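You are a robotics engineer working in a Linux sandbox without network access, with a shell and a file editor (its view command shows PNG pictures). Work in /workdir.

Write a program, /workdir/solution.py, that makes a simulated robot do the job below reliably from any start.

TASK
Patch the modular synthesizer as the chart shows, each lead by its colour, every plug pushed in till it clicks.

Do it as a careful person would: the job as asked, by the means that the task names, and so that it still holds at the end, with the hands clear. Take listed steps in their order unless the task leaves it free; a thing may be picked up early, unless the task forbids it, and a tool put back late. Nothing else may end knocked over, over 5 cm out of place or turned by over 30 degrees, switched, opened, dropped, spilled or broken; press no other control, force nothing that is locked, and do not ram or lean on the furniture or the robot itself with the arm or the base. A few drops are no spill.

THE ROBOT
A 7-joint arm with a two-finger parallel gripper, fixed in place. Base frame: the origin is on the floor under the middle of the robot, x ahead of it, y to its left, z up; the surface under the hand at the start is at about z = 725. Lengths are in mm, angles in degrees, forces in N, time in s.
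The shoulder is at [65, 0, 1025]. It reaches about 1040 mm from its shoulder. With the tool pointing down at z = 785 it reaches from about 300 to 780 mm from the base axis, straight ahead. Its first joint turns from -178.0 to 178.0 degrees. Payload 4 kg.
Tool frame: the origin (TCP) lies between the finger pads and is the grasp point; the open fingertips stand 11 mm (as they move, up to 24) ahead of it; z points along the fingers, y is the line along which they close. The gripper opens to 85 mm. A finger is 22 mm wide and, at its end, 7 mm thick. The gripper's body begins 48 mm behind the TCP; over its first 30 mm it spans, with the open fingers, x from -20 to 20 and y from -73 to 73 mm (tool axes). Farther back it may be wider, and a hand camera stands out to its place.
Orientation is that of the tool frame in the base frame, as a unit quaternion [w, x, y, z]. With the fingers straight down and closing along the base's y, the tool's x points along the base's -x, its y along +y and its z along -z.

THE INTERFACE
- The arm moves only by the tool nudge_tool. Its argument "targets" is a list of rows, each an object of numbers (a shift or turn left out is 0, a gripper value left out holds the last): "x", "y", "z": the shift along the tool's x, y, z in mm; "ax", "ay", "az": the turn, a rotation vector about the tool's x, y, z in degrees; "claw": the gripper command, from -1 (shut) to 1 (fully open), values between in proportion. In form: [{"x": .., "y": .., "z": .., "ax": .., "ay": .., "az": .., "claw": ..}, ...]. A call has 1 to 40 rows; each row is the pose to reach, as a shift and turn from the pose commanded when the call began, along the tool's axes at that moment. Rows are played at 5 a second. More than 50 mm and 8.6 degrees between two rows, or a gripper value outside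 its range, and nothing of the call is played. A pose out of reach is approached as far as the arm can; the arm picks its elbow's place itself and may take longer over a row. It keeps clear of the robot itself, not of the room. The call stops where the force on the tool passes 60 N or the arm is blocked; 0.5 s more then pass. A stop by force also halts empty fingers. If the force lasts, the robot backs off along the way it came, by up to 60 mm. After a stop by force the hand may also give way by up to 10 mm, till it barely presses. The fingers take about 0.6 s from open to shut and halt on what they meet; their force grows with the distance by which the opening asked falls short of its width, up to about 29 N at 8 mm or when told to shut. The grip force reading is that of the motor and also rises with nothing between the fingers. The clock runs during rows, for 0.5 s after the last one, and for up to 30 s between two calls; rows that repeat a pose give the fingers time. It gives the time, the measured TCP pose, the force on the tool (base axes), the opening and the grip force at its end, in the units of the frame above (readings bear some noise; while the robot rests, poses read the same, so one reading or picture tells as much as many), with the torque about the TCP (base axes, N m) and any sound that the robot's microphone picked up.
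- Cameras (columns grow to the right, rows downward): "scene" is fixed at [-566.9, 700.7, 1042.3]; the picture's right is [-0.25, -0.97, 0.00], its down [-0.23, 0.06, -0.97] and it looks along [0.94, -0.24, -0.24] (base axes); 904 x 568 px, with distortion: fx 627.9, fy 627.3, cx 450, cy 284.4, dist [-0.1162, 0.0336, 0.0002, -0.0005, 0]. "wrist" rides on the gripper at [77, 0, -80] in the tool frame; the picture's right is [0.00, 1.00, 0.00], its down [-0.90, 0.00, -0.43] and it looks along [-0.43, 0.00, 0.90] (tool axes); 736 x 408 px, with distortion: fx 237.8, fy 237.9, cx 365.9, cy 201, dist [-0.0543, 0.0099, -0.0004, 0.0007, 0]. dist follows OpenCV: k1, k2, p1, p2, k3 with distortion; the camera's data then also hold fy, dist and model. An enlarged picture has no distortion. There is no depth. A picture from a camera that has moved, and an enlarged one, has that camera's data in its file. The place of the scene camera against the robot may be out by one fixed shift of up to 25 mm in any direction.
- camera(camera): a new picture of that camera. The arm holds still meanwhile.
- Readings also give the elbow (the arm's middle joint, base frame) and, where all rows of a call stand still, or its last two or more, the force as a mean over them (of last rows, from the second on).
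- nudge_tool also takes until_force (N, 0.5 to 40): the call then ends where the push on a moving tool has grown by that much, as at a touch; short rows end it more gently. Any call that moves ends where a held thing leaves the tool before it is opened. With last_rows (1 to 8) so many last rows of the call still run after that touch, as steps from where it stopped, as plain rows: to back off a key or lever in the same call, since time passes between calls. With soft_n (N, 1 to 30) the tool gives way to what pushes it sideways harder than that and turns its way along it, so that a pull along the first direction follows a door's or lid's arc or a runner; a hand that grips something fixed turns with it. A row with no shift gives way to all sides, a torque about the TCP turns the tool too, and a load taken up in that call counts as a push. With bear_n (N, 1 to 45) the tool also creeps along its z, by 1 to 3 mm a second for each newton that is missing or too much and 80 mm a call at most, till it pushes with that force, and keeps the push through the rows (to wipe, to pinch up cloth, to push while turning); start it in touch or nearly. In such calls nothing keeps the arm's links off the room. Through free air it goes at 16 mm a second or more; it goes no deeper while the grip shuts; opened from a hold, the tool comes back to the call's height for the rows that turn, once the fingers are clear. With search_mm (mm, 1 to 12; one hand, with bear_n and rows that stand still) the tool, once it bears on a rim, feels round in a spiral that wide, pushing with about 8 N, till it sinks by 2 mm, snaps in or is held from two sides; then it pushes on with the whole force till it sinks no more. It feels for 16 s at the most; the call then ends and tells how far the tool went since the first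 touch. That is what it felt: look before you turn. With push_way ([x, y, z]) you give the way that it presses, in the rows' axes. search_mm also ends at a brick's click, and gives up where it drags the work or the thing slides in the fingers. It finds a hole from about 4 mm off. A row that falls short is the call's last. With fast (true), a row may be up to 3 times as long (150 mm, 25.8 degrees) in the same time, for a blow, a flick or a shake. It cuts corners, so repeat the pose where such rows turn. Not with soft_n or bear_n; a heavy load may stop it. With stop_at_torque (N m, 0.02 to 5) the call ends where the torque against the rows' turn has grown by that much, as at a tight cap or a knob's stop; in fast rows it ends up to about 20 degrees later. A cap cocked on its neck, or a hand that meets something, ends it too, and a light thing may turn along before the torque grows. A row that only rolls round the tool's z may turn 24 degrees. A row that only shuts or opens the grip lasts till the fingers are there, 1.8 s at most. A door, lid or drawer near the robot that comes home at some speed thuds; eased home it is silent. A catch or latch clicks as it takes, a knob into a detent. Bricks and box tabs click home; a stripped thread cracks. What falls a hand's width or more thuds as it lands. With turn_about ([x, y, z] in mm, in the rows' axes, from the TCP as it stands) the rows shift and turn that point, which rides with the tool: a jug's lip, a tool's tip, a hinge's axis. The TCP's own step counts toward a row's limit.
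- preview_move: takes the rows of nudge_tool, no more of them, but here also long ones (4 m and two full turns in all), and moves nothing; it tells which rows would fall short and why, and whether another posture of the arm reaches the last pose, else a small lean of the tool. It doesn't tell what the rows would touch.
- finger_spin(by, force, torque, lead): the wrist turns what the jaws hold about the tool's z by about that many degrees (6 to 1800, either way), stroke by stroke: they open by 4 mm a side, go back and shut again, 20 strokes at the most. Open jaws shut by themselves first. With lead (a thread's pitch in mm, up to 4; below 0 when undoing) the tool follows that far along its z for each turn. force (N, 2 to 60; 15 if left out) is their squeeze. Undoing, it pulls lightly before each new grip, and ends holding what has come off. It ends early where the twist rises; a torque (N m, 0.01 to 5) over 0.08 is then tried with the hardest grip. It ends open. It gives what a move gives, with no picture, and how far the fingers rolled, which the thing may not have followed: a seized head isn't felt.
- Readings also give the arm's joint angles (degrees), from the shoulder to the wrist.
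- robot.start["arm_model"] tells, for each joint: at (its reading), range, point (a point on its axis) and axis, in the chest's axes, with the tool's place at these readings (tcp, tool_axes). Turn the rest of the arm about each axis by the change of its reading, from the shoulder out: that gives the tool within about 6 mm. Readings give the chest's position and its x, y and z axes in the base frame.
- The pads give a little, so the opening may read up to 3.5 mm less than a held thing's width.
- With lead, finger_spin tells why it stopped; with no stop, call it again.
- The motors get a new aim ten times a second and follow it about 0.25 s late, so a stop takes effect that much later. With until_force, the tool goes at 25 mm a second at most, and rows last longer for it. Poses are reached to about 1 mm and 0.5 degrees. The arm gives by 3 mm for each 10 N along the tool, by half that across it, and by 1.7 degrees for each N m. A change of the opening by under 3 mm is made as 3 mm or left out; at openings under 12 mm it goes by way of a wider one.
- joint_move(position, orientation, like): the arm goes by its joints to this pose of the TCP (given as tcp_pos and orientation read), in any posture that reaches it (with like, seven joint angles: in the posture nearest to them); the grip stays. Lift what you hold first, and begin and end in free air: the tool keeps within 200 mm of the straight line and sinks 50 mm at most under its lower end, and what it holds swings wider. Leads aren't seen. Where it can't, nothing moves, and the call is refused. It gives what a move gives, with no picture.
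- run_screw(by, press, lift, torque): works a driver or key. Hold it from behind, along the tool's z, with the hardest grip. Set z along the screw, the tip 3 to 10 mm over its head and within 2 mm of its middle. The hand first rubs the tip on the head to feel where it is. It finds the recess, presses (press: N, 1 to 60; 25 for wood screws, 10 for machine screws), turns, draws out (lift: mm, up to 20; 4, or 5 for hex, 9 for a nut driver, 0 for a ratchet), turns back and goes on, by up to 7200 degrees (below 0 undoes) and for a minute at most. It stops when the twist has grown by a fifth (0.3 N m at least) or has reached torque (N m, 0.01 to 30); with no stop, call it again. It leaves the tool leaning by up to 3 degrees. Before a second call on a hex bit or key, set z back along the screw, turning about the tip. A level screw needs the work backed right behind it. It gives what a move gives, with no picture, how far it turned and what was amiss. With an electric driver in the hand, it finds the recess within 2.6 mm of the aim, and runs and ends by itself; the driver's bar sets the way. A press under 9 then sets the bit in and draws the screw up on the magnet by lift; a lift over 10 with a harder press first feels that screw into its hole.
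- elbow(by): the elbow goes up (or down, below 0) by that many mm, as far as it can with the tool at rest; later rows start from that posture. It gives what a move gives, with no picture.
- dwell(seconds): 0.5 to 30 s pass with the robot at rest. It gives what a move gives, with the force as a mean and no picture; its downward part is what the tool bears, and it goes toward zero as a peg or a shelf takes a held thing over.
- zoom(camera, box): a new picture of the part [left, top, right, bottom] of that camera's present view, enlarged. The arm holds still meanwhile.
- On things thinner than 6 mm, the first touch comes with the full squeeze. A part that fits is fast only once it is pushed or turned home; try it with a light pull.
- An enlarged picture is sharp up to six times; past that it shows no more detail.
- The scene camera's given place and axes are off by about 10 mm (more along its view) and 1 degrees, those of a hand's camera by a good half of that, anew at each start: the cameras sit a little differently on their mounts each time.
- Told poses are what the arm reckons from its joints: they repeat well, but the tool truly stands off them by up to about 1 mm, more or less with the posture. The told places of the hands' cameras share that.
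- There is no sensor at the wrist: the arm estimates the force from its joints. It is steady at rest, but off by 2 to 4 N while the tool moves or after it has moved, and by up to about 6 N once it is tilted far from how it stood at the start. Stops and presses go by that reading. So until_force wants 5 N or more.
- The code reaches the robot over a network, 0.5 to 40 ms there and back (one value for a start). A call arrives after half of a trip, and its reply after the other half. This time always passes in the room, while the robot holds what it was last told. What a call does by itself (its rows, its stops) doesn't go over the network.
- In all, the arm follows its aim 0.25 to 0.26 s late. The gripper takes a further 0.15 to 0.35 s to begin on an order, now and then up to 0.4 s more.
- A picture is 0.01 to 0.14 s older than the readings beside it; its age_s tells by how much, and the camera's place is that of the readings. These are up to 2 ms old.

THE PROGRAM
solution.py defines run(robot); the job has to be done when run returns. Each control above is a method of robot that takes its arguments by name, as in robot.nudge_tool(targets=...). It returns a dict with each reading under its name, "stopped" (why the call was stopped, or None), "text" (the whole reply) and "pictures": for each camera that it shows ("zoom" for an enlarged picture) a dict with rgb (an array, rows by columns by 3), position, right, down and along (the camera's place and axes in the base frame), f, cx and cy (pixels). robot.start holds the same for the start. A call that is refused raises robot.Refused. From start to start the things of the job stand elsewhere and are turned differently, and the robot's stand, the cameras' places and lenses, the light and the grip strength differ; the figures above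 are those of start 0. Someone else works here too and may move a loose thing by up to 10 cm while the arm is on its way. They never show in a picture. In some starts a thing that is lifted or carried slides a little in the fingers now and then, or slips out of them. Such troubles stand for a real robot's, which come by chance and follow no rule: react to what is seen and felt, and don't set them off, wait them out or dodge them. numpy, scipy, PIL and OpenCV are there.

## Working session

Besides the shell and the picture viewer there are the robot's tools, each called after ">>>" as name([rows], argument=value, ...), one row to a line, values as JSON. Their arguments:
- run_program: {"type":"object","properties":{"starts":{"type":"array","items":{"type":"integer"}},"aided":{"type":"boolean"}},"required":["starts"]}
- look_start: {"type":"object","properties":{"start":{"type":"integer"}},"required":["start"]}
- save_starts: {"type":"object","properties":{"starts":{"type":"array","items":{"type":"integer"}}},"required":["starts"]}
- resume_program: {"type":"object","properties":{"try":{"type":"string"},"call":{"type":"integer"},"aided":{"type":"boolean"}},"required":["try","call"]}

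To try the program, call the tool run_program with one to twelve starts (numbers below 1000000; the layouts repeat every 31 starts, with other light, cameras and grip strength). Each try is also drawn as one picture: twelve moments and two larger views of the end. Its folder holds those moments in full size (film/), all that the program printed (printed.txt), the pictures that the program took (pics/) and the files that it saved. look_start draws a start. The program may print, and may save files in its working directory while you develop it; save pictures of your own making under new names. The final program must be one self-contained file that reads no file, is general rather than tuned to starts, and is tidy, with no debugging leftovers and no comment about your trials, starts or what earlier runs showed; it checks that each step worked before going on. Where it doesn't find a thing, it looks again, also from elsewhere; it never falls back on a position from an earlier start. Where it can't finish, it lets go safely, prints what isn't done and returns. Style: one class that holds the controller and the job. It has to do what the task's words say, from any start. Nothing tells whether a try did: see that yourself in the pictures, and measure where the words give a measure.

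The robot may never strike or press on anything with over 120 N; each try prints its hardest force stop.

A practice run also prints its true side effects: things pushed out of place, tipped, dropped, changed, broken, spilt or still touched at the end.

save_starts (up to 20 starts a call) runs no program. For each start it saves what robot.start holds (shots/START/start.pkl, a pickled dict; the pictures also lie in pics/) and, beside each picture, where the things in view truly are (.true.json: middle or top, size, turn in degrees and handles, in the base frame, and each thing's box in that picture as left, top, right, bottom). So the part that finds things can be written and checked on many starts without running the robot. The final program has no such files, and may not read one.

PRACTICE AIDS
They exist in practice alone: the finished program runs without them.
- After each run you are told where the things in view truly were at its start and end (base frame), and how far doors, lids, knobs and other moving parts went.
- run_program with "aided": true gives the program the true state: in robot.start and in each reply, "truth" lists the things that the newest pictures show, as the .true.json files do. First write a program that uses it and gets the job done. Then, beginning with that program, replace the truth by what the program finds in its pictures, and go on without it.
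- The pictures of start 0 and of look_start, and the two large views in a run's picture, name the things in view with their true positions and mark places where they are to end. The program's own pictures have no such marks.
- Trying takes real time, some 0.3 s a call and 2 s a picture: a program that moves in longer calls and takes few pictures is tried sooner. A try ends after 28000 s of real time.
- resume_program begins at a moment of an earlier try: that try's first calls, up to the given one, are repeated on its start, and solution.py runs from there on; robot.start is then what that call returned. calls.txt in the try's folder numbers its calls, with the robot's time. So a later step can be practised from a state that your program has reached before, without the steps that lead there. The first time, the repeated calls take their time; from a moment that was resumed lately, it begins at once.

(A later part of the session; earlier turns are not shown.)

>>> run_program(starts=[69,70,71,72,73,74,75,76,77,78,79,80])

```text
start 69: the program ran to its end; ended at 1560 s after 1090 calls; force stops 0; side effects: none; picture: runs/026_start69/film.png
truly, at the start (base frame, mm): patch lead middle [26.0, 578.0, 728.0]; patch plug middle [135.0, 548.0, 731.0], turned -166.0 degrees; patch plug middle [139.0, 586.0, 731.0], turned -111.0 degrees; patch lead middle [170.0, 740.0, 729.0]; patch plug middle [264.0, 685.0, 731.0], turned -107.0 degrees; patch plug middle [283.0, 712.0, 731.0], turned -112.0 degrees; patch lead middle [372.0, 151.0, 728.0]; patch plug middle [300.0, 239.0, 731.0], turned 166.0 degrees; patch plug middle [333.0, 258.0, 731.0], turned 172.0 degrees; patch lead middle [80.0, 439.0, 728.0]; patch plug middle [155.0, 354.0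, 731.0], turned -154.0 degrees; patch plug middle [179.0, 383.0, 731.0], turned -143.0 degrees; patch lead middle [650.0, 226.0, 728.0]; patch plug middle [565.0, 302.0, 731.0], turned 71.0 degrees; patch plug middle [594.0, 325.0, 731.0], turned 63.0 degrees; patch lead middle [131.0, 743.0, 728.0]
truly, at the end (base frame, mm): patch lead middle [236.0, 449.0, 798.0]; patch plug middle [291.0, 489.0, 804.0], turned -57.0 degrees; patch plug middle [253.0, 522.0, 804.0], turned 39.0 degrees; patch lead middle [289.0, 380.0, 809.0]; patch plug middle [242.0, 432.0, 777.0], turned 150.0 degrees; patch plug middle [329.0, 457.0, 804.0], turned 118.0 degrees; patch lead middle [301.0, 376.0, 800.0]; patch plug middle [267.0, 461.0, 790.0], turned -7.0 degrees; patch plug middle [367.0, 424.0, 804.0], turned -138.0 degrees; patch lead middle [360.0, 459.0, 834.0]; patch plug middle [405.0, 391.0, 804.0], turned -114.0 degrees; patch plug middle [304.0, 428.0, 791.0], turned -18.0 degrees; patch lead middle [330.0, 303.0, 796.0]; patch plug middle [318.0, 367.0, 777.0], turned 55.0 degrees; patch plug middle [380.0, 363.0, 790.0], turned 158.0 degrees; patch lead middle [359.0, 315.0, 811.0]
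All 14 plugs are in.

start 70: the program ran to its end; ended at 2005 s after 1405 calls; force stops 0; side effects: none; picture: runs/026_start70/film.png
truly, at the start (base frame, mm): patch lead middle [-1.0, 501.0, 730.0]; patch plug middle [48.0, 400.0, 731.0], turned -167.0 degrees; patch plug middle [79.0, 422.0, 731.0], turned 113.0 degrees; patch lead middle [87.0, 763.0, 728.0]; patch plug middle [147.0, 667.0, 731.0], turned 60.0 degrees; patch plug middle [175.0, 692.0, 731.0], turned 93.0 degrees; patch lead middle [522.0, 170.0, 728.0]; patch plug middle [423.0, 225.0, 731.0], turned -159.0 degrees; patch plug middle [447.0, 255.0, 731.0], turned -153.0 degrees; patch lead middle [-90.0, 565.0, 728.0]; patch plug middle [-10.0, 485.0, 731.0], turned -147.0 degrees; patch plug middle [12.0, 516.0, 731.0], turned -137.0 degrees; patch lead middle [619.0, 263.0, 728.0]; patch lead middle [12.0, 681.0, 728.0]; patch plug middle [95.0, 605.0, 731.0], turned 79.0 degrees; patch plug middle [116.0, 637.0, 731.0], turned 79.0 degrees
truly, at the end (base frame, mm): patch lead middle [241.0, 541.0, 877.0]; patch plug middle [234.0, 490.0, 804.0], turned -162.0 degrees; patch plug middle [202.0, 528.0, 804.0], turned -54.0 degrees; patch lead middle [194.0, 384.0, 862.0]; patch plug middle [177.0, 441.0, 777.0], turned -37.0 degrees; patch plug middle [267.0, 452.0, 804.0], turned 30.0 degrees; patch lead middle [194.0, 405.0, 805.0]; patch plug middle [299.0, 413.0, 804.0], turned 5.0 degrees; patch plug middle [206.0, 465.0, 790.0], turned 81.0 degrees; patch lead middle [262.0, 350.0, 786.0]; patch plug middle [238.0, 427.0, 790.0], turned -40.0 degrees; patch plug middle [332.0, 376.0, 804.0], turned -160.0 degrees; patch lead middle [211.0, 315.0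, 801.0]; patch plug middle [303.0, 351.0, 790.0], turned -87.0 degrees; patch plug middle [242.0, 365.0, 777.0], turned -17.0 degrees; patch lead middle [230.0, 316.0, 801.0]
All 14 plugs are in.

start 71: the program ran to its end; ended at 1504 s after 1024 calls; force stops 0; side effects: none; picture: runs/026_start71/film.png
truly, at the start (base frame, mm): patch lead middle [105.0, 529.0, 728.0]; patch plug middle [169.0, 435.0, 735.0], turned -97.0 degrees; patch plug middle [202.0, 467.0, 731.0], turned -143.0 degrees; patch lead middle [240.0, 665.0, 728.0]; patch plug middle [327.0, 592.0, 731.0], turned 78.0 degrees; patch plug middle [346.0, 624.0, 731.0], turned 111.0 degrees; patch lead middle [453.0, 128.0, 728.0]; patch plug middle [339.0, 115.0, 731.0], turned -118.0 degrees; patch plug middle [344.0, 152.0, 731.0], turned -115.0 degrees; patch lead middle [156.0, 399.0, 728.0]; patch plug middle [182.0, 287.0, 731.0], turned 162.0 degrees; patch plug middle [215.0, 305.0, 731.0], turned -169.0 degrees; patch lead middle [659.0, 138.0, 728.0]; patch lead middle [139.0, 592.0, 728.0]; patch plug middle [219.0, 512.0, 731.0], turned 77.0 degrees; patch plug middle [241.0, 544.0, 731.0], turned 77.0 degrees
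truly, at the end (base frame, mm): patch lead middle [298.0, 348.0, 807.0]; patch plug middle [339.0, 394.0, 804.0], turned 1.0 degrees; patch plug middle [301.0, 428.0, 804.0], turned 35.0 degrees; patch lead middle [325.0, 272.0, 815.0]; patch plug middle [376.0, 361.0, 804.0], turned 50.0 degrees; patch plug middle [289.0, 338.0, 777.0], turned 113.0 degrees; patch lead middle [334.0, 298.0, 800.0]; patch plug middle [413.0, 328.0, 804.0], turned -26.0 degrees; patch plug middle [314.0, 366.0, 790.0], turned -83.0 degrees; patch lead middle [350.0, 278.0, 785.0]; patch plug middle [451.0, 294.0, 804.0], turned 63.0 degrees; patch plug middle [351.0, 333.0, 790.0], turned 31.0 degrees; patch lead middle [382.0, 194.0, 811.0]; patch plug middle [426.0, 266.0, 790.0], turned -148.0 degrees; patch plug middle [364.0, 271.0, 777.0], turned -66.0 degrees; patch lead middle [454.0, 302.0, 827.0]
All 14 plugs are in.

start 72: the program ran to its end; ended at 2485 s after 1784 calls; force stops 0; side effects: none; picture: runs/026_start72/film.png
truly, at the start (base frame, mm): patch lead middle [91.0, 672.0, 728.0]; patch plug middle [167.0, 589.0, 731.0], turned -103.0 degrees; patch plug middle [191.0, 619.0, 731.0], turned -143.0 degrees; patch lead middle [200.0, 795.0, 728.0]; patch plug middle [280.0, 715.0, 731.0], turned 73.0 degrees; patch plug middle [302.0, 746.0, 731.0], turned 107.0 degrees; patch lead middle [642.0, 204.0, 729.0]; patch plug middle [538.0, 249.0, 731.0], turned 58.0 degrees; patch plug middle [558.0, 280.0, 731.0], turned 56.0 degrees; patch lead middle [129.0, 580.0, 728.0]; patch plug middle [147.0, 469.0, 731.0], turned 19.0 degrees; patch plug middle [183.0, 481.0, 731.0], turned 19.0 degrees; patch lead middle [672.0, 255.0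, 729.0]; patch plug middle [621.0, 357.0, 731.0], turned -160.0 degrees; patch plug middle [645.0, 363.0, 731.0], turned -156.0 degrees; patch lead middle [153.0, 740.0, 728.0]
truly, at the end (base frame, mm): patch lead middle [340.0, 478.0, 818.0]; patch plug middle [366.0, 518.0, 806.0], turned 74.0 degrees; patch plug middle [320.0, 539.0, 804.0], turned -73.0 degrees; patch lead middle [394.0, 401.0, 832.0]; patch plug middle [413.0, 499.0, 804.0], turned 67.0 degrees; patch plug middle [337.0, 450.0, 777.0], turned 158.0 degrees; patch lead middle [415.0, 425.0, 813.0]; patch plug middle [459.0, 480.0, 804.0], turned -85.0 degrees; patch plug middle [352.0, 484.0, 790.0], turned -82.0 degrees; patch lead middle [446.0, 423.0, 797.0]; patch plug middle [398.0, 465.0, 790.0], turned 46.0 degrees; patch plug middle [505.0, 460.0, 804.0], turned -143.0 degrees; patch lead middle [447.0, 406.0, 810.0]; patch plug middle [490.0, 426.0, 790.0], turned 109.0 degrees; patch plug middle [429.0, 411.0, 777.0], turned -134.0 degrees; patch lead middle [493.0, 458.0, 875.0]
All 14 plugs are in.

start 73: the program ran to its end; ended at 1303 s after 824 calls; force stops 0; side effects: none; picture: runs/026_start73/film.png
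truly, at the start (base frame, mm): patch lead middle [576.0, 398.0, 728.0]; patch plug middle [548.0, 288.0, 731.0], turned 104.0 degrees; patch plug middle [586.0, 285.0, 731.0], turned 161.0 degrees; patch lead middle [771.0, 407.0, 728.0]; patch plug middle [753.0, 295.0, 731.0], turned 19.0 degrees; patch plug middle [791.0, 296.0, 731.0], turned 52.0 degrees; patch lead middle [630.0, -271.0, 728.0]; patch plug middle [597.0, -162.0, 731.0], turned 157.0 degrees; patch plug middle [635.0, -158.0, 731.0], turned 163.0 degrees; patch lead middle [484.0, 289.0, 728.0]; patch plug middle [478.0, 176.0, 731.0], turned 162.0 degrees; patch plug middle [516.0, 180.0, 731.0], turned 173.0 degrees; patch lead middle [740.0, -294.0, 728.0]; patch plug middle [728.0, -181.0, 731.0], turned 29.0 degrees; patch plug middle [766.0, -183.0, 731.0], turned 20.0 degrees; patch lead middle [673.0, 434.0, 728.0]
truly, at the end (base frame, mm): patch lead middle [589.0, 162.0, 817.0]; patch plug middle [661.0, 187.0, 804.0], turned 11.0 degrees; patch plug middle [668.0, 138.0, 804.0], turned -66.0 degrees; patch lead middle [583.0, 94.0, 878.0]; patch plug middle [594.0, 126.0, 777.0], turned -70.0 degrees; patch plug middle [676.0, 88.0, 804.0], turned -1.0 degrees; patch lead middle [591.0, 47.0, 810.0]; patch plug middle [631.0, 132.0, 790.0], turned -111.0 degrees; patch plug middle [684.0, 39.0, 804.0], turned 171.0 degrees; patch lead middle [701.0, 36.0, 828.0]; patch plug middle [691.0, -10.0, 804.0], turned 10.0 degrees; patch plug middle [639.0, 83.0, 790.0], turned -60.0 degrees; patch lead middle [572.0, -31.0, 806.0]; patch plug middle [654.0, -16.0, 790.0], turned 42.0 degrees; patch plug middle [609.0, 28.0, 777.0], turned -179.0 degrees; patch lead middle [576.0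, -20.0, 849.0]
All 14 plugs are in.

start 74: the program ran to its end; ended at 2063 s after 1457 calls; force stops 0; side effects: none; picture: runs/026_start74/film.png
truly, at the start (base frame, mm): patch lead middle [641.0, -77.0, 729.0]; patch plug middle [543.0, -133.0, 731.0], turned 130.0 degrees; patch plug middle [567.0, -163.0, 731.0], turned 130.0 degrees; patch lead middle [757.0, -235.0, 728.0]; patch plug middle [702.0, -333.0, 731.0], turned -1.0 degrees; patch plug middle [738.0, -346.0, 731.0], turned 32.0 degrees; patch lead middle [146.0, -563.0, 728.0]; patch plug middle [215.0, -473.0, 731.0], turned 124.0 degrees; patch plug middle [241.0, -501.0, 731.0], turned 107.0 degrees; patch lead middle [492.0, -50.0, 728.0]; patch plug middle [423.0, -140.0, 731.0], turned 128.0 degrees; patch plug middle [456.0, -157.0, 731.0], turned 139.0 degrees; patch lead middle [238.0, -650.0, 728.0]; patch plug middle [328.0, -581.0, 731.0], turned -30.0 degrees; patch plug middle [346.0, -615.0, 731.0], turned -38.0 degrees; patch lead middle [694.0, -87.0, 728.0]
truly, at the end (base frame, mm): patch lead middle [532.0, -366.0, 825.0]; patch plug middle [557.0, -302.0, 804.0], turned -146.0 degrees; patch plug middle [519.0, -335.0, 804.0], turned 83.0 degrees; patch lead middle [406.0, -299.0, 859.0]; patch plug middle [481.0, -367.0, 804.0], turned -43.0 degrees; patch plug middle [470.0, -278.0, 777.0], turned 18.0 degrees; patch lead middle [434.0, -321.0, 803.0]; patch plug middle [495.0, -306.0, 790.0], turned 17.0 degrees; patch plug middle [444.0, -400.0, 804.0], turned 125.0 degrees; patch lead middle [400.0, -338.0, 786.0]; patch plug middle [457.0, -339.0, 790.0], turned -102.0 degrees; patch plug middle [406.0, -432.0, 804.0], turned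 -44.0 degrees; patch lead middle [330.0, -343.0, 826.0]; patch plug middle [381.0, -404.0, 790.0], turned -152.0 degrees; patch plug middle [394.0, -343.0, 777.0], turned -162.0 degrees; patch lead middle [324.0, -349.0, 840.0]
All 14 plugs are in.

start 75: the program ran to its end; ended at 1643 s after 1115 calls; force stops 0; side effects: none; picture: runs/026_start75/film.png
truly, at the start (base frame, mm): patch lead middle [298.0, 396.0, 728.0]; patch plug middle [323.0, 286.0, 731.0], turned -166.0 degrees; patch plug middle [358.0, 300.0, 731.0], turned -161.0 degrees; patch lead middle [616.0, 493.0, 728.0]; patch plug middle [646.0, 382.0, 731.0], turned 35.0 degrees; patch plug middle [673.0, 398.0, 731.0], turned 31.0 degrees; patch lead middle [475.0, -211.0, 728.0]; patch plug middle [455.0, -100.0, 731.0], turned 151.0 degrees; patch plug middle [493.0, -99.0, 731.0], turned 157.0 degrees; patch lead middle [362.0, 481.0, 728.0]; patch plug middle [356.0, 368.0, 731.0], turned 162.0 degrees; patch plug middle [393.0, 372.0, 731.0], turned 173.0 degrees; patch lead middle [574.0, -194.0, 728.0]; patch plug middle [531.0, -89.0, 731.0], turned 45.0 degrees; patch plug middle [568.0, -80.0, 731.0], turned 37.0 degrees; patch lead middle [510.0, 493.0, 729.0]
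truly, at the end (base frame, mm): patch lead middle [418.0, 290.0, 825.0]; patch plug middle [492.0, 239.0, 804.0], turned -134.0 degrees; patch plug middle [490.0, 289.0, 804.0], turned -14.0 degrees; patch lead middle [396.0, 166.0, 846.0]; patch plug middle [493.0, 189.0, 804.0], turned -15.0 degrees; patch plug middle [417.0, 236.0, 777.0], turned 106.0 degrees; patch lead middle [413.0, 173.0, 827.0]; patch plug middle [454.0, 237.0, 790.0], turned -70.0 degrees; patch plug middle [495.0, 139.0, 804.0], turned -138.0 degrees; patch lead middle [421.0, 100.0, 815.0]; patch plug middle [456.0, 187.0, 790.0], turned -88.0 degrees; patch plug middle [497.0, 89.0, 804.0], turned 172.0 degrees; patch lead middle [449.0, 148.0, 840.0]; patch plug middle [459.0, 88.0, 790.0], turned -166.0 degrees; patch plug middle [420.0, 136.0, 778.0], turned -67.0 degrees; patch lead middle [389.0, 95.0, 817.0]
All 14 plugs are in.

start 76: the program ran to its end; ended at 2115 s after 1498 calls; force stops 0; side effects: none; picture: runs/026_start76/film.png
truly, at the start (base frame, mm): patch lead middle [41.0, 576.0, 728.0]; patch plug middle [109.0, 485.0, 731.0], turned 155.0 degrees; patch plug middle [135.0, 512.0, 731.0], turned -148.0 degrees; patch lead middle [205.0, 714.0, 728.0]; patch plug middle [228.0, 603.0, 731.0], turned 40.0 degrees; patch plug middle [263.0, 617.0, 731.0], turned 73.0 degrees; patch lead middle [423.0, 152.0, 728.0]; patch plug middle [310.0, 157.0, 731.0], turned -134.0 degrees; patch plug middle [318.0, 194.0, 731.0], turned -126.0 degrees; patch lead middle [-36.0, 419.0, 723.0]; patch plug middle [72.0, 385.0, 731.0], turned -97.0 degrees; patch plug middle [77.0, 423.0, 731.0], turned -97.0 degrees; patch lead middle [662.0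, 166.0, 728.0]; patch plug middle [574.0, 238.0, 731.0], turned 73.0 degrees; patch plug middle [603.0, 263.0, 731.0], turned 65.0 degrees; patch lead middle [135.0, 646.0, 728.0]
truly, at the end (base frame, mm): patch lead middle [285.0, 395.0, 814.0]; patch plug middle [326.0, 439.0, 804.0], turned -90.0 degrees; patch plug middle [295.0, 478.0, 804.0], turned 29.0 degrees; patch lead middle [290.0, 322.0, 843.0]; patch plug middle [358.0, 400.0, 804.0], turned 39.0 degrees; patch plug middle [268.0, 392.0, 777.0], turned 120.0 degrees; patch lead middle [368.0, 423.0, 831.0]; patch plug middle [389.0, 361.0, 804.0], turned -32.0 degrees; patch plug middle [297.0, 416.0, 790.0], turned -72.0 degrees; patch lead middle [353.0, 297.0, 788.0]; patch plug middle [328.0, 377.0, 790.0], turned -17.0 degrees; patch plug middle [420.0, 322.0, 805.0], turned 14.0 degrees; patch lead middle [310.0, 280.0, 787.0]; patch plug middle [391.0, 299.0, 790.0], turned 129.0 degrees; patch plug middle [330.0, 314.0, 777.0], turned -125.0 degrees; patch lead middle [352.0, 236.0, 841.0]
All 14 plugs are in.

start 77: the program ran to its end; ended at 1586 s after 1050 calls; force stops 0; side effects: none; picture: runs/026_start77/film.png
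truly, at the start (base frame, mm): patch lead middle [72.0, 486.0, 728.0]; patch plug middle [160.0, 415.0, 731.0], turned 70.0 degrees; patch plug middle [179.0, 448.0, 731.0], turned -135.0 degrees; patch lead middle [307.0, 696.0, 728.0]; patch plug middle [348.0, 591.0, 731.0], turned 49.0 degrees; patch plug middle [381.0, 611.0, 731.0], turned 83.0 degrees; patch lead middle [512.0, 57.0, 728.0]; patch plug middle [421.0, 125.0, 731.0], turned 175.0 degrees; patch plug middle [449.0, 151.0, 731.0], turned -159.0 degrees; patch lead middle [144.0, 408.0, 728.0]; patch plug middle [200.0, 349.0, 731.0], turned 142.0 degrees; patch plug middle [238.0, 355.0, 731.0], turned 180.0 degrees; patch lead middle [632.0, 101.0, 728.0]; patch plug middle [550.0, 180.0, 731.0], turned 69.0 degrees; patch plug middle [580.0, 202.0, 731.0], turned 61.0 degrees; patch lead middle [122.0, 571.0, 728.0]
truly, at the end (base frame, mm): patch lead middle [325.0, 386.0, 799.0]; patch plug middle [380.0, 425.0, 804.0], turned -10.0 degrees; patch plug middle [343.0, 458.0, 804.0], turned 36.0 degrees; patch lead middle [370.0, 304.0, 825.0]; patch plug middle [417.0, 392.0, 804.0], turned 44.0 degrees; patch plug middle [330.0, 369.0, 777.0], turned 128.0 degrees; patch lead middle [395.0, 316.0, 803.0]; patch plug middle [355.0, 397.0, 790.0], turned 9.0 degrees; patch plug middle [455.0, 359.0, 804.0], turned -47.0 degrees; patch lead middle [436.0, 282.0, 798.0]; patch plug middle [492.0, 325.0, 804.0], turned -40.0 degrees; patch plug middle [392.0, 364.0, 790.0], turned 99.0 degrees; patch lead middle [414.0, 235.0, 798.0]; patch plug middle [467.0, 297.0, 790.0], turned 125.0 degrees; patch plug middle [405.0, 302.0, 777.0], turned -89.0 degrees; patch lead middle [487.0, 331.0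, 868.0]
All 14 plugs are in.

start 78: the program ran to its end; ended at 1811 s after 1160 calls; force stops 0; side effects: none; picture: runs/026_start78/film.png
truly, at the start (base frame, mm): patch lead middle [59.0, 641.0, 728.0]; patch plug middle [149.0, 571.0, 731.0], turned 157.0 degrees; patch plug middle [167.0, 604.0, 731.0], turned -134.0 degrees; patch lead middle [309.0, 771.0, 728.0]; patch plug middle [413.0, 726.0, 731.0], turned 95.0 degrees; patch plug middle [422.0, 763.0, 731.0], turned 128.0 degrees; patch lead middle [640.0, 226.0, 729.0]; patch plug middle [527.0, 262.0, 731.0], turned 89.0 degrees; patch plug middle [554.0, 291.0, 731.0], turned 14.0 degrees; patch lead middle [41.0, 585.0, 728.0]; patch plug middle [112.0, 497.0, 731.0], turned -156.0 degrees; patch plug middle [137.0, 525.0, 731.0], turned -145.0 degrees; patch lead middle [671.0, 271.0, 729.0]; patch plug middle [585.0, 337.0, 731.0], turned -142.0 degrees; patch plug middle [605.0, 369.0, 731.0], turned -140.0 degrees; patch lead middle [164.0, 752.0, 728.0]
truly, at the end (base frame, mm): patch lead middle [268.0, 457.0, 803.0]; patch plug middle [277.0, 540.0, 804.0], turned 45.0 degrees; patch plug middle [318.0, 511.0, 804.0], turned 97.0 degrees; patch lead middle [252.0, 460.0, 833.0]; patch plug middle [358.0, 482.0, 804.0], turned 71.0 degrees; patch plug middle [273.0, 450.0, 777.0], turned -46.0 degrees; patch lead middle [348.0, 402.0, 801.0]; patch plug middle [399.0, 453.0, 804.0], turned -35.0 degrees; patch plug middle [296.0, 481.0, 790.0], turned 16.0 degrees; patch lead middle [366.0, 384.0, 790.0]; patch plug middle [336.0, 451.0, 790.0], turned 17.0 degrees; patch plug middle [439.0, 424.0, 804.0], turned 107.0 degrees; patch lead middle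 [356.0, 348.0, 785.0]; patch plug middle [355.0, 392.0, 778.0], turned 8.0 degrees; patch plug middle [417.0, 393.0, 790.0], turned 158.0 degrees; patch lead middle [368.0, 332.0, 821.0]
All 14 plugs are in.

start 79: the program ran to its end; ended at 1765 s after 1135 calls; force stops 0; side effects: none; picture: runs/026_start79/film.png
truly, at the start (base frame, mm): patch lead middle [96.0, 558.0, 728.0]; patch plug middle [198.0, 511.0, 731.0], turned 100.0 degrees; patch plug middle [208.0, 547.0, 731.0], turned -113.0 degrees; patch lead middle [239.0, 771.0, 728.0]; patch plug middle [288.0, 669.0, 731.0], turned 54.0 degrees; patch plug middle [319.0, 691.0, 731.0], turned 87.0 degrees; patch lead middle [644.0, 139.0, 728.0]; patch plug middle [565.0, 220.0, 731.0], turned -175.0 degrees; patch plug middle [596.0, 242.0, 731.0], turned -169.0 degrees; patch lead middle [161.0, 531.0, 732.0]; patch plug middle [174.0, 420.0, 731.0], turned 18.0 degrees; patch plug middle [210.0, 430.0, 731.0], turned 16.0 degrees; patch lead middle [677.0, 238.0, 728.0]; patch plug middle [596.0, 317.0, 731.0], turned 68.0 degrees; patch plug middle [627.0, 339.0, 731.0], turned 60.0 degrees; patch lead middle [233.0, 547.0, 728.0]
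truly, at the end (base frame, mm): patch lead middle [365.0, 510.0, 796.0]; patch plug middle [411.0, 549.0, 804.0], turned -66.0 degrees; patch plug middle [375.0, 584.0, 804.0], turned 37.0 degrees; patch lead middle [394.0, 434.0, 844.0]; patch plug middle [359.0, 495.0, 777.0], turned 14.0 degrees; patch plug middle [447.0, 515.0, 804.0], turned 46.0 degrees; patch lead middle [406.0, 446.0, 796.0]; patch plug middle [385.0, 522.0, 790.0], turned -26.0 degrees; patch plug middle [483.0, 480.0, 804.0], turned -175.0 degrees; patch lead middle [491.0, 516.0, 825.0]; patch plug middle [421.0, 488.0, 790.0], turned 168.0 degrees; patch plug middle [519.0, 445.0, 804.0], turned -55.0 degrees; patch lead middle [440.0, 351.0, 799.0]; patch plug middle [430.0, 426.0, 777.0], turned -13.0 degrees; patch plug middle [492.0, 418.0, 790.0], turned 135.0 degrees; patch lead middle [506.0, 372.0, 802.0]
All 14 plugs are in.

start 80: the program ran to its end; ended at 1457 s after 1019 calls; force stops 0; side effects: none; picture: runs/026_start80/film.png
truly, at the start (base frame, mm): patch lead middle [-32.0, 598.0, 728.0]; patch plug middle [61.0, 534.0, 731.0], turned -160.0 degrees; patch plug middle [79.0, 568.0, 731.0], turned -129.0 degrees; patch lead middle [120.0, 762.0, 728.0]; patch plug middle [179.0, 666.0, 731.0], turned 60.0 degrees; patch plug middle [208.0, 691.0, 731.0], turned 93.0 degrees; patch lead middle [490.0, 164.0, 728.0]; patch plug middle [410.0, 244.0, 731.0], turned -177.0 degrees; patch plug middle [441.0, 266.0, 731.0], turned -169.0 degrees; patch lead middle [-97.0, 541.0, 729.0]; patch plug middle [-25.0, 461.0, 732.0], turned -48.0 degrees; patch plug middle [-4.0, 479.0, 731.0], turned -114.0 degrees; patch lead middle [630.0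, 321.0, 728.0]; patch plug middle [524.0, 363.0, 731.0], turned 91.0 degrees; patch plug middle [544.0, 395.0, 731.0], turned 83.0 degrees; patch lead middle [47.0, 692.0, 728.0]
truly, at the end (base frame, mm): patch lead middle [182.0, 499.0, 793.0]; patch plug middle [219.0, 554.0, 804.0], turned 27.0 degrees; patch plug middle [250.0, 515.0, 804.0], turned 49.0 degrees; patch lead middle [221.0, 401.0, 839.0]; patch plug middle [192.0, 468.0, 777.0], turned 11.0 degrees; patch plug middle [282.0, 476.0, 804.0], turned 31.0 degrees; patch lead middle [240.0, 403.0, 803.0]; patch plug middle [313.0, 437.0, 804.0], turned -140.0 degrees; patch plug middle [221.0, 491.0, 790.0], turned -36.0 degrees; patch lead middle [266.0, 381.0, 786.0]; patch plug middle [345.0, 399.0, 804.0], turned -104.0 degrees; patch plug middle [253.0, 452.0, 790.0], turned 174.0 degrees; patch lead middle [280.0, 317.0, 809.0]; patch plug middle [255.0, 390.0, 777.0], turned 13.0 degrees; patch plug middle [316.0, 375.0, 790.0], turned -155.0 degrees; patch lead middle [242.0, 354.0, 811.0]
All 14 plugs are in.
```

```bash
cd /workdir; ls runs/026_start72 runs/026_start72/film; head -5 runs/026_start72/calls.txt; tail -25 runs/026_start72/calls.txt | cut -c1-200; ls runs/026_start72/pics | tail -12; cat t59.py | head -40
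```

```text
runs/026_start72:
calls.txt
film
film.png
pics
printed.txt
solution.py

runs/026_start72/film:
00_0s.png
01_69s.png
02_119s.png
03_241s.png
04_383s.png
05_668s.png
06_823s.png
07_1126s.png
08_1386s.png
09_1901s.png
10_2220s.png
11_2485s.png
1 1.4 s nudge_tool
2 1.4 s camera
3 5.2 s preview_move
4 7.7 s nudge_tool
5 7.7 s preview_move
1760 2462.1 s preview_move
1761 2463.6 s nudge_tool
1762 2463.6 s zoom
1763 2463.8 s preview_move
1764 2466.1 s nudge_tool
1765 2466.1 s preview_move
1766 2467.1 s nudge_tool
1767 2467.1 s zoom
1768 2467.3 s preview_move
1769 2470.2 s nudge_tool
1770 2470.2 s preview_move
1771 2472.9 s nudge_tool
1772 2473.0 s preview_move
1773 2474.7 s nudge_tool
1774 2474.7 s zoom
1775 2474.9 s preview_move
1776 2477.4 s nudge_tool
1777 2477.4 s preview_move
1778 2479.3 s nudge_tool
1779 2479.3 s zoom
1780 2481.7 s elbow
1781 2481.7 s preview_move
1782 2483.6 s nudge_tool
1783 2483.7 s preview_move
1784 2484.8 s nudge_tool
992_zoom.json
992_zoom.png
993_zoom.json
993_zoom.png
994_zoom.json
994_zoom.png
995_zoom.json
995_zoom.png
998_wrist.json
998_wrist.png
999_zoom.json
999_zoom.png
from t50 import *
import glob
for run in sorted(glob.glob('runs/'+sys.argv[1])):
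    fs=sorted(glob.glob(run+'/d/*inspect.pkl'))
    for i in range(0,len(fs)-3,4):
        L=[load(f) for f in fs[i:i+4]]; c=L[-1][0]; views=[d['view'] for _,d in L]
        R=[]; c.note=lambda *w: R.append(w)
        for col,js in c.patch.items():
            for j in js: c.judge_seat(j,col,views,False)
        pres=[w[3] for w in R if w[6]]; ab=[w[3] for w in R if not w[6]]
        print(run[5:],fs[i][-16:-12],'present',np.round(sorted(pres)[:2],2),'absent',np.round(sorted(ab)[-2:],2),'proud',[(w[1],fmt(w[4])) for w in R if w[6] and w[5]])
```

View /workdir/runs/026_start72/film.png

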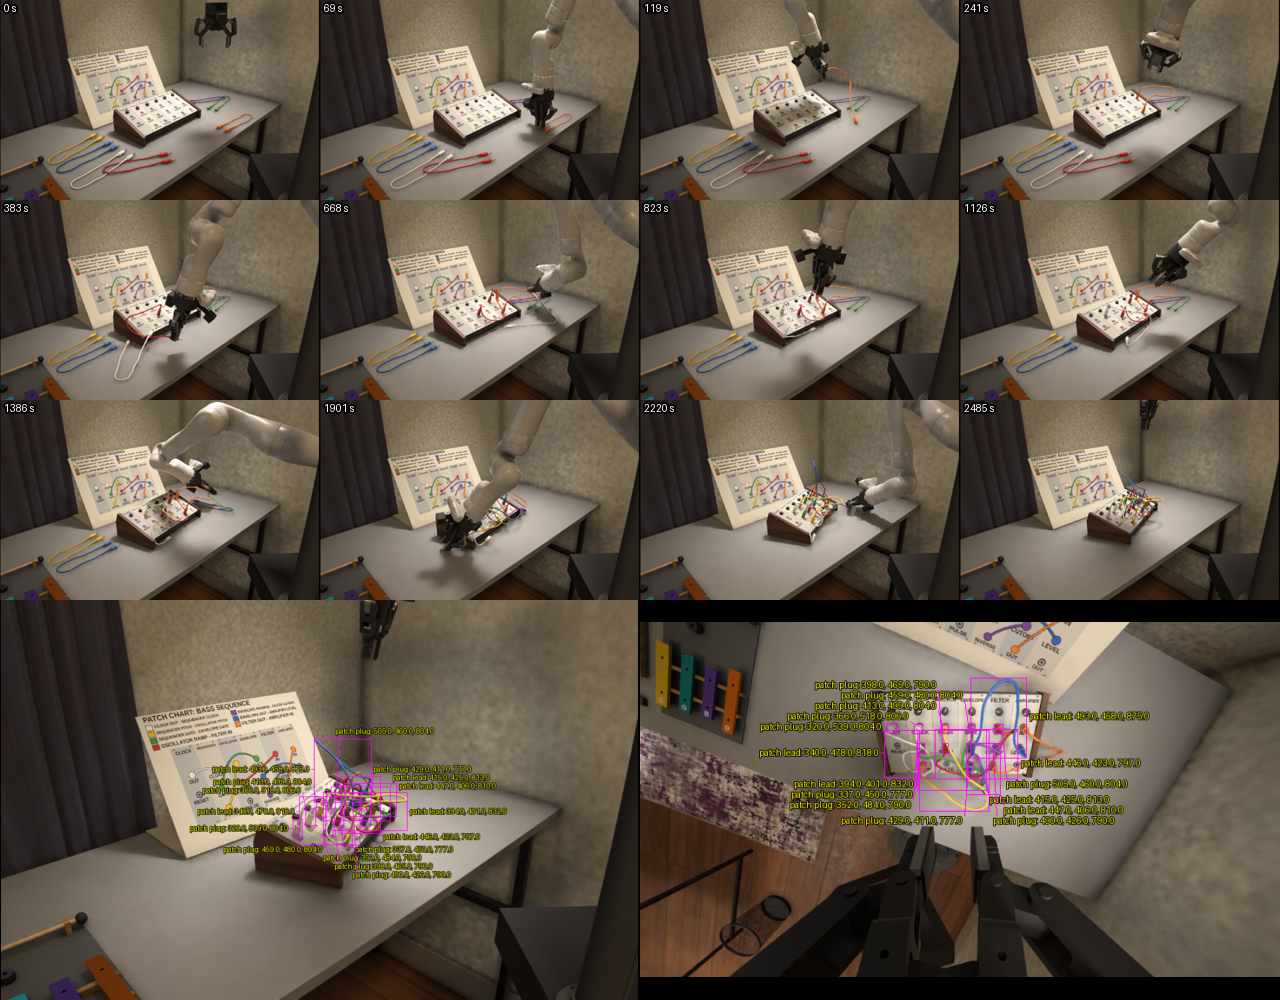

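```bash
cd /workdir; cat > endviews.py <<'EOF'
import sys,glob,re,cv2,numpy as np
def last(run,n=4):
    fs=sorted(glob.glob(run+'/pics/*_zoom.png'),key=lambda f:int(re.search(r'/(\d+)_zoom',f).group(1)))
    return fs[-n:]
if __name__=='__main__':
    rows=[]
    for run in sys.argv[2:]:
        fs=last(run); ims=[cv2.imread(fs[k]) for k in (0,2)]
        cv2.putText(ims[0],run[-7:],(5,22),0,.8,(255,0,255),2)
        rows.append(np.hstack([cv2.resize(i,(880,488),interpolation=cv2.INTER_CUBIC) for i in ims]))
    cv2.imwrite(sys.argv[1],np.vstack(rows))
EOF
python endviews.py v/a.jpg runs/026_start{69,70,71}; python endviews.py v/b.jpg runs/026_start{72,73,74}; python endviews.py v/c.jpg runs/026_start{75,76,77}; python endviews.py v/d.jpg runs/026_start{78,79,80}
```

```text
(no output)
```

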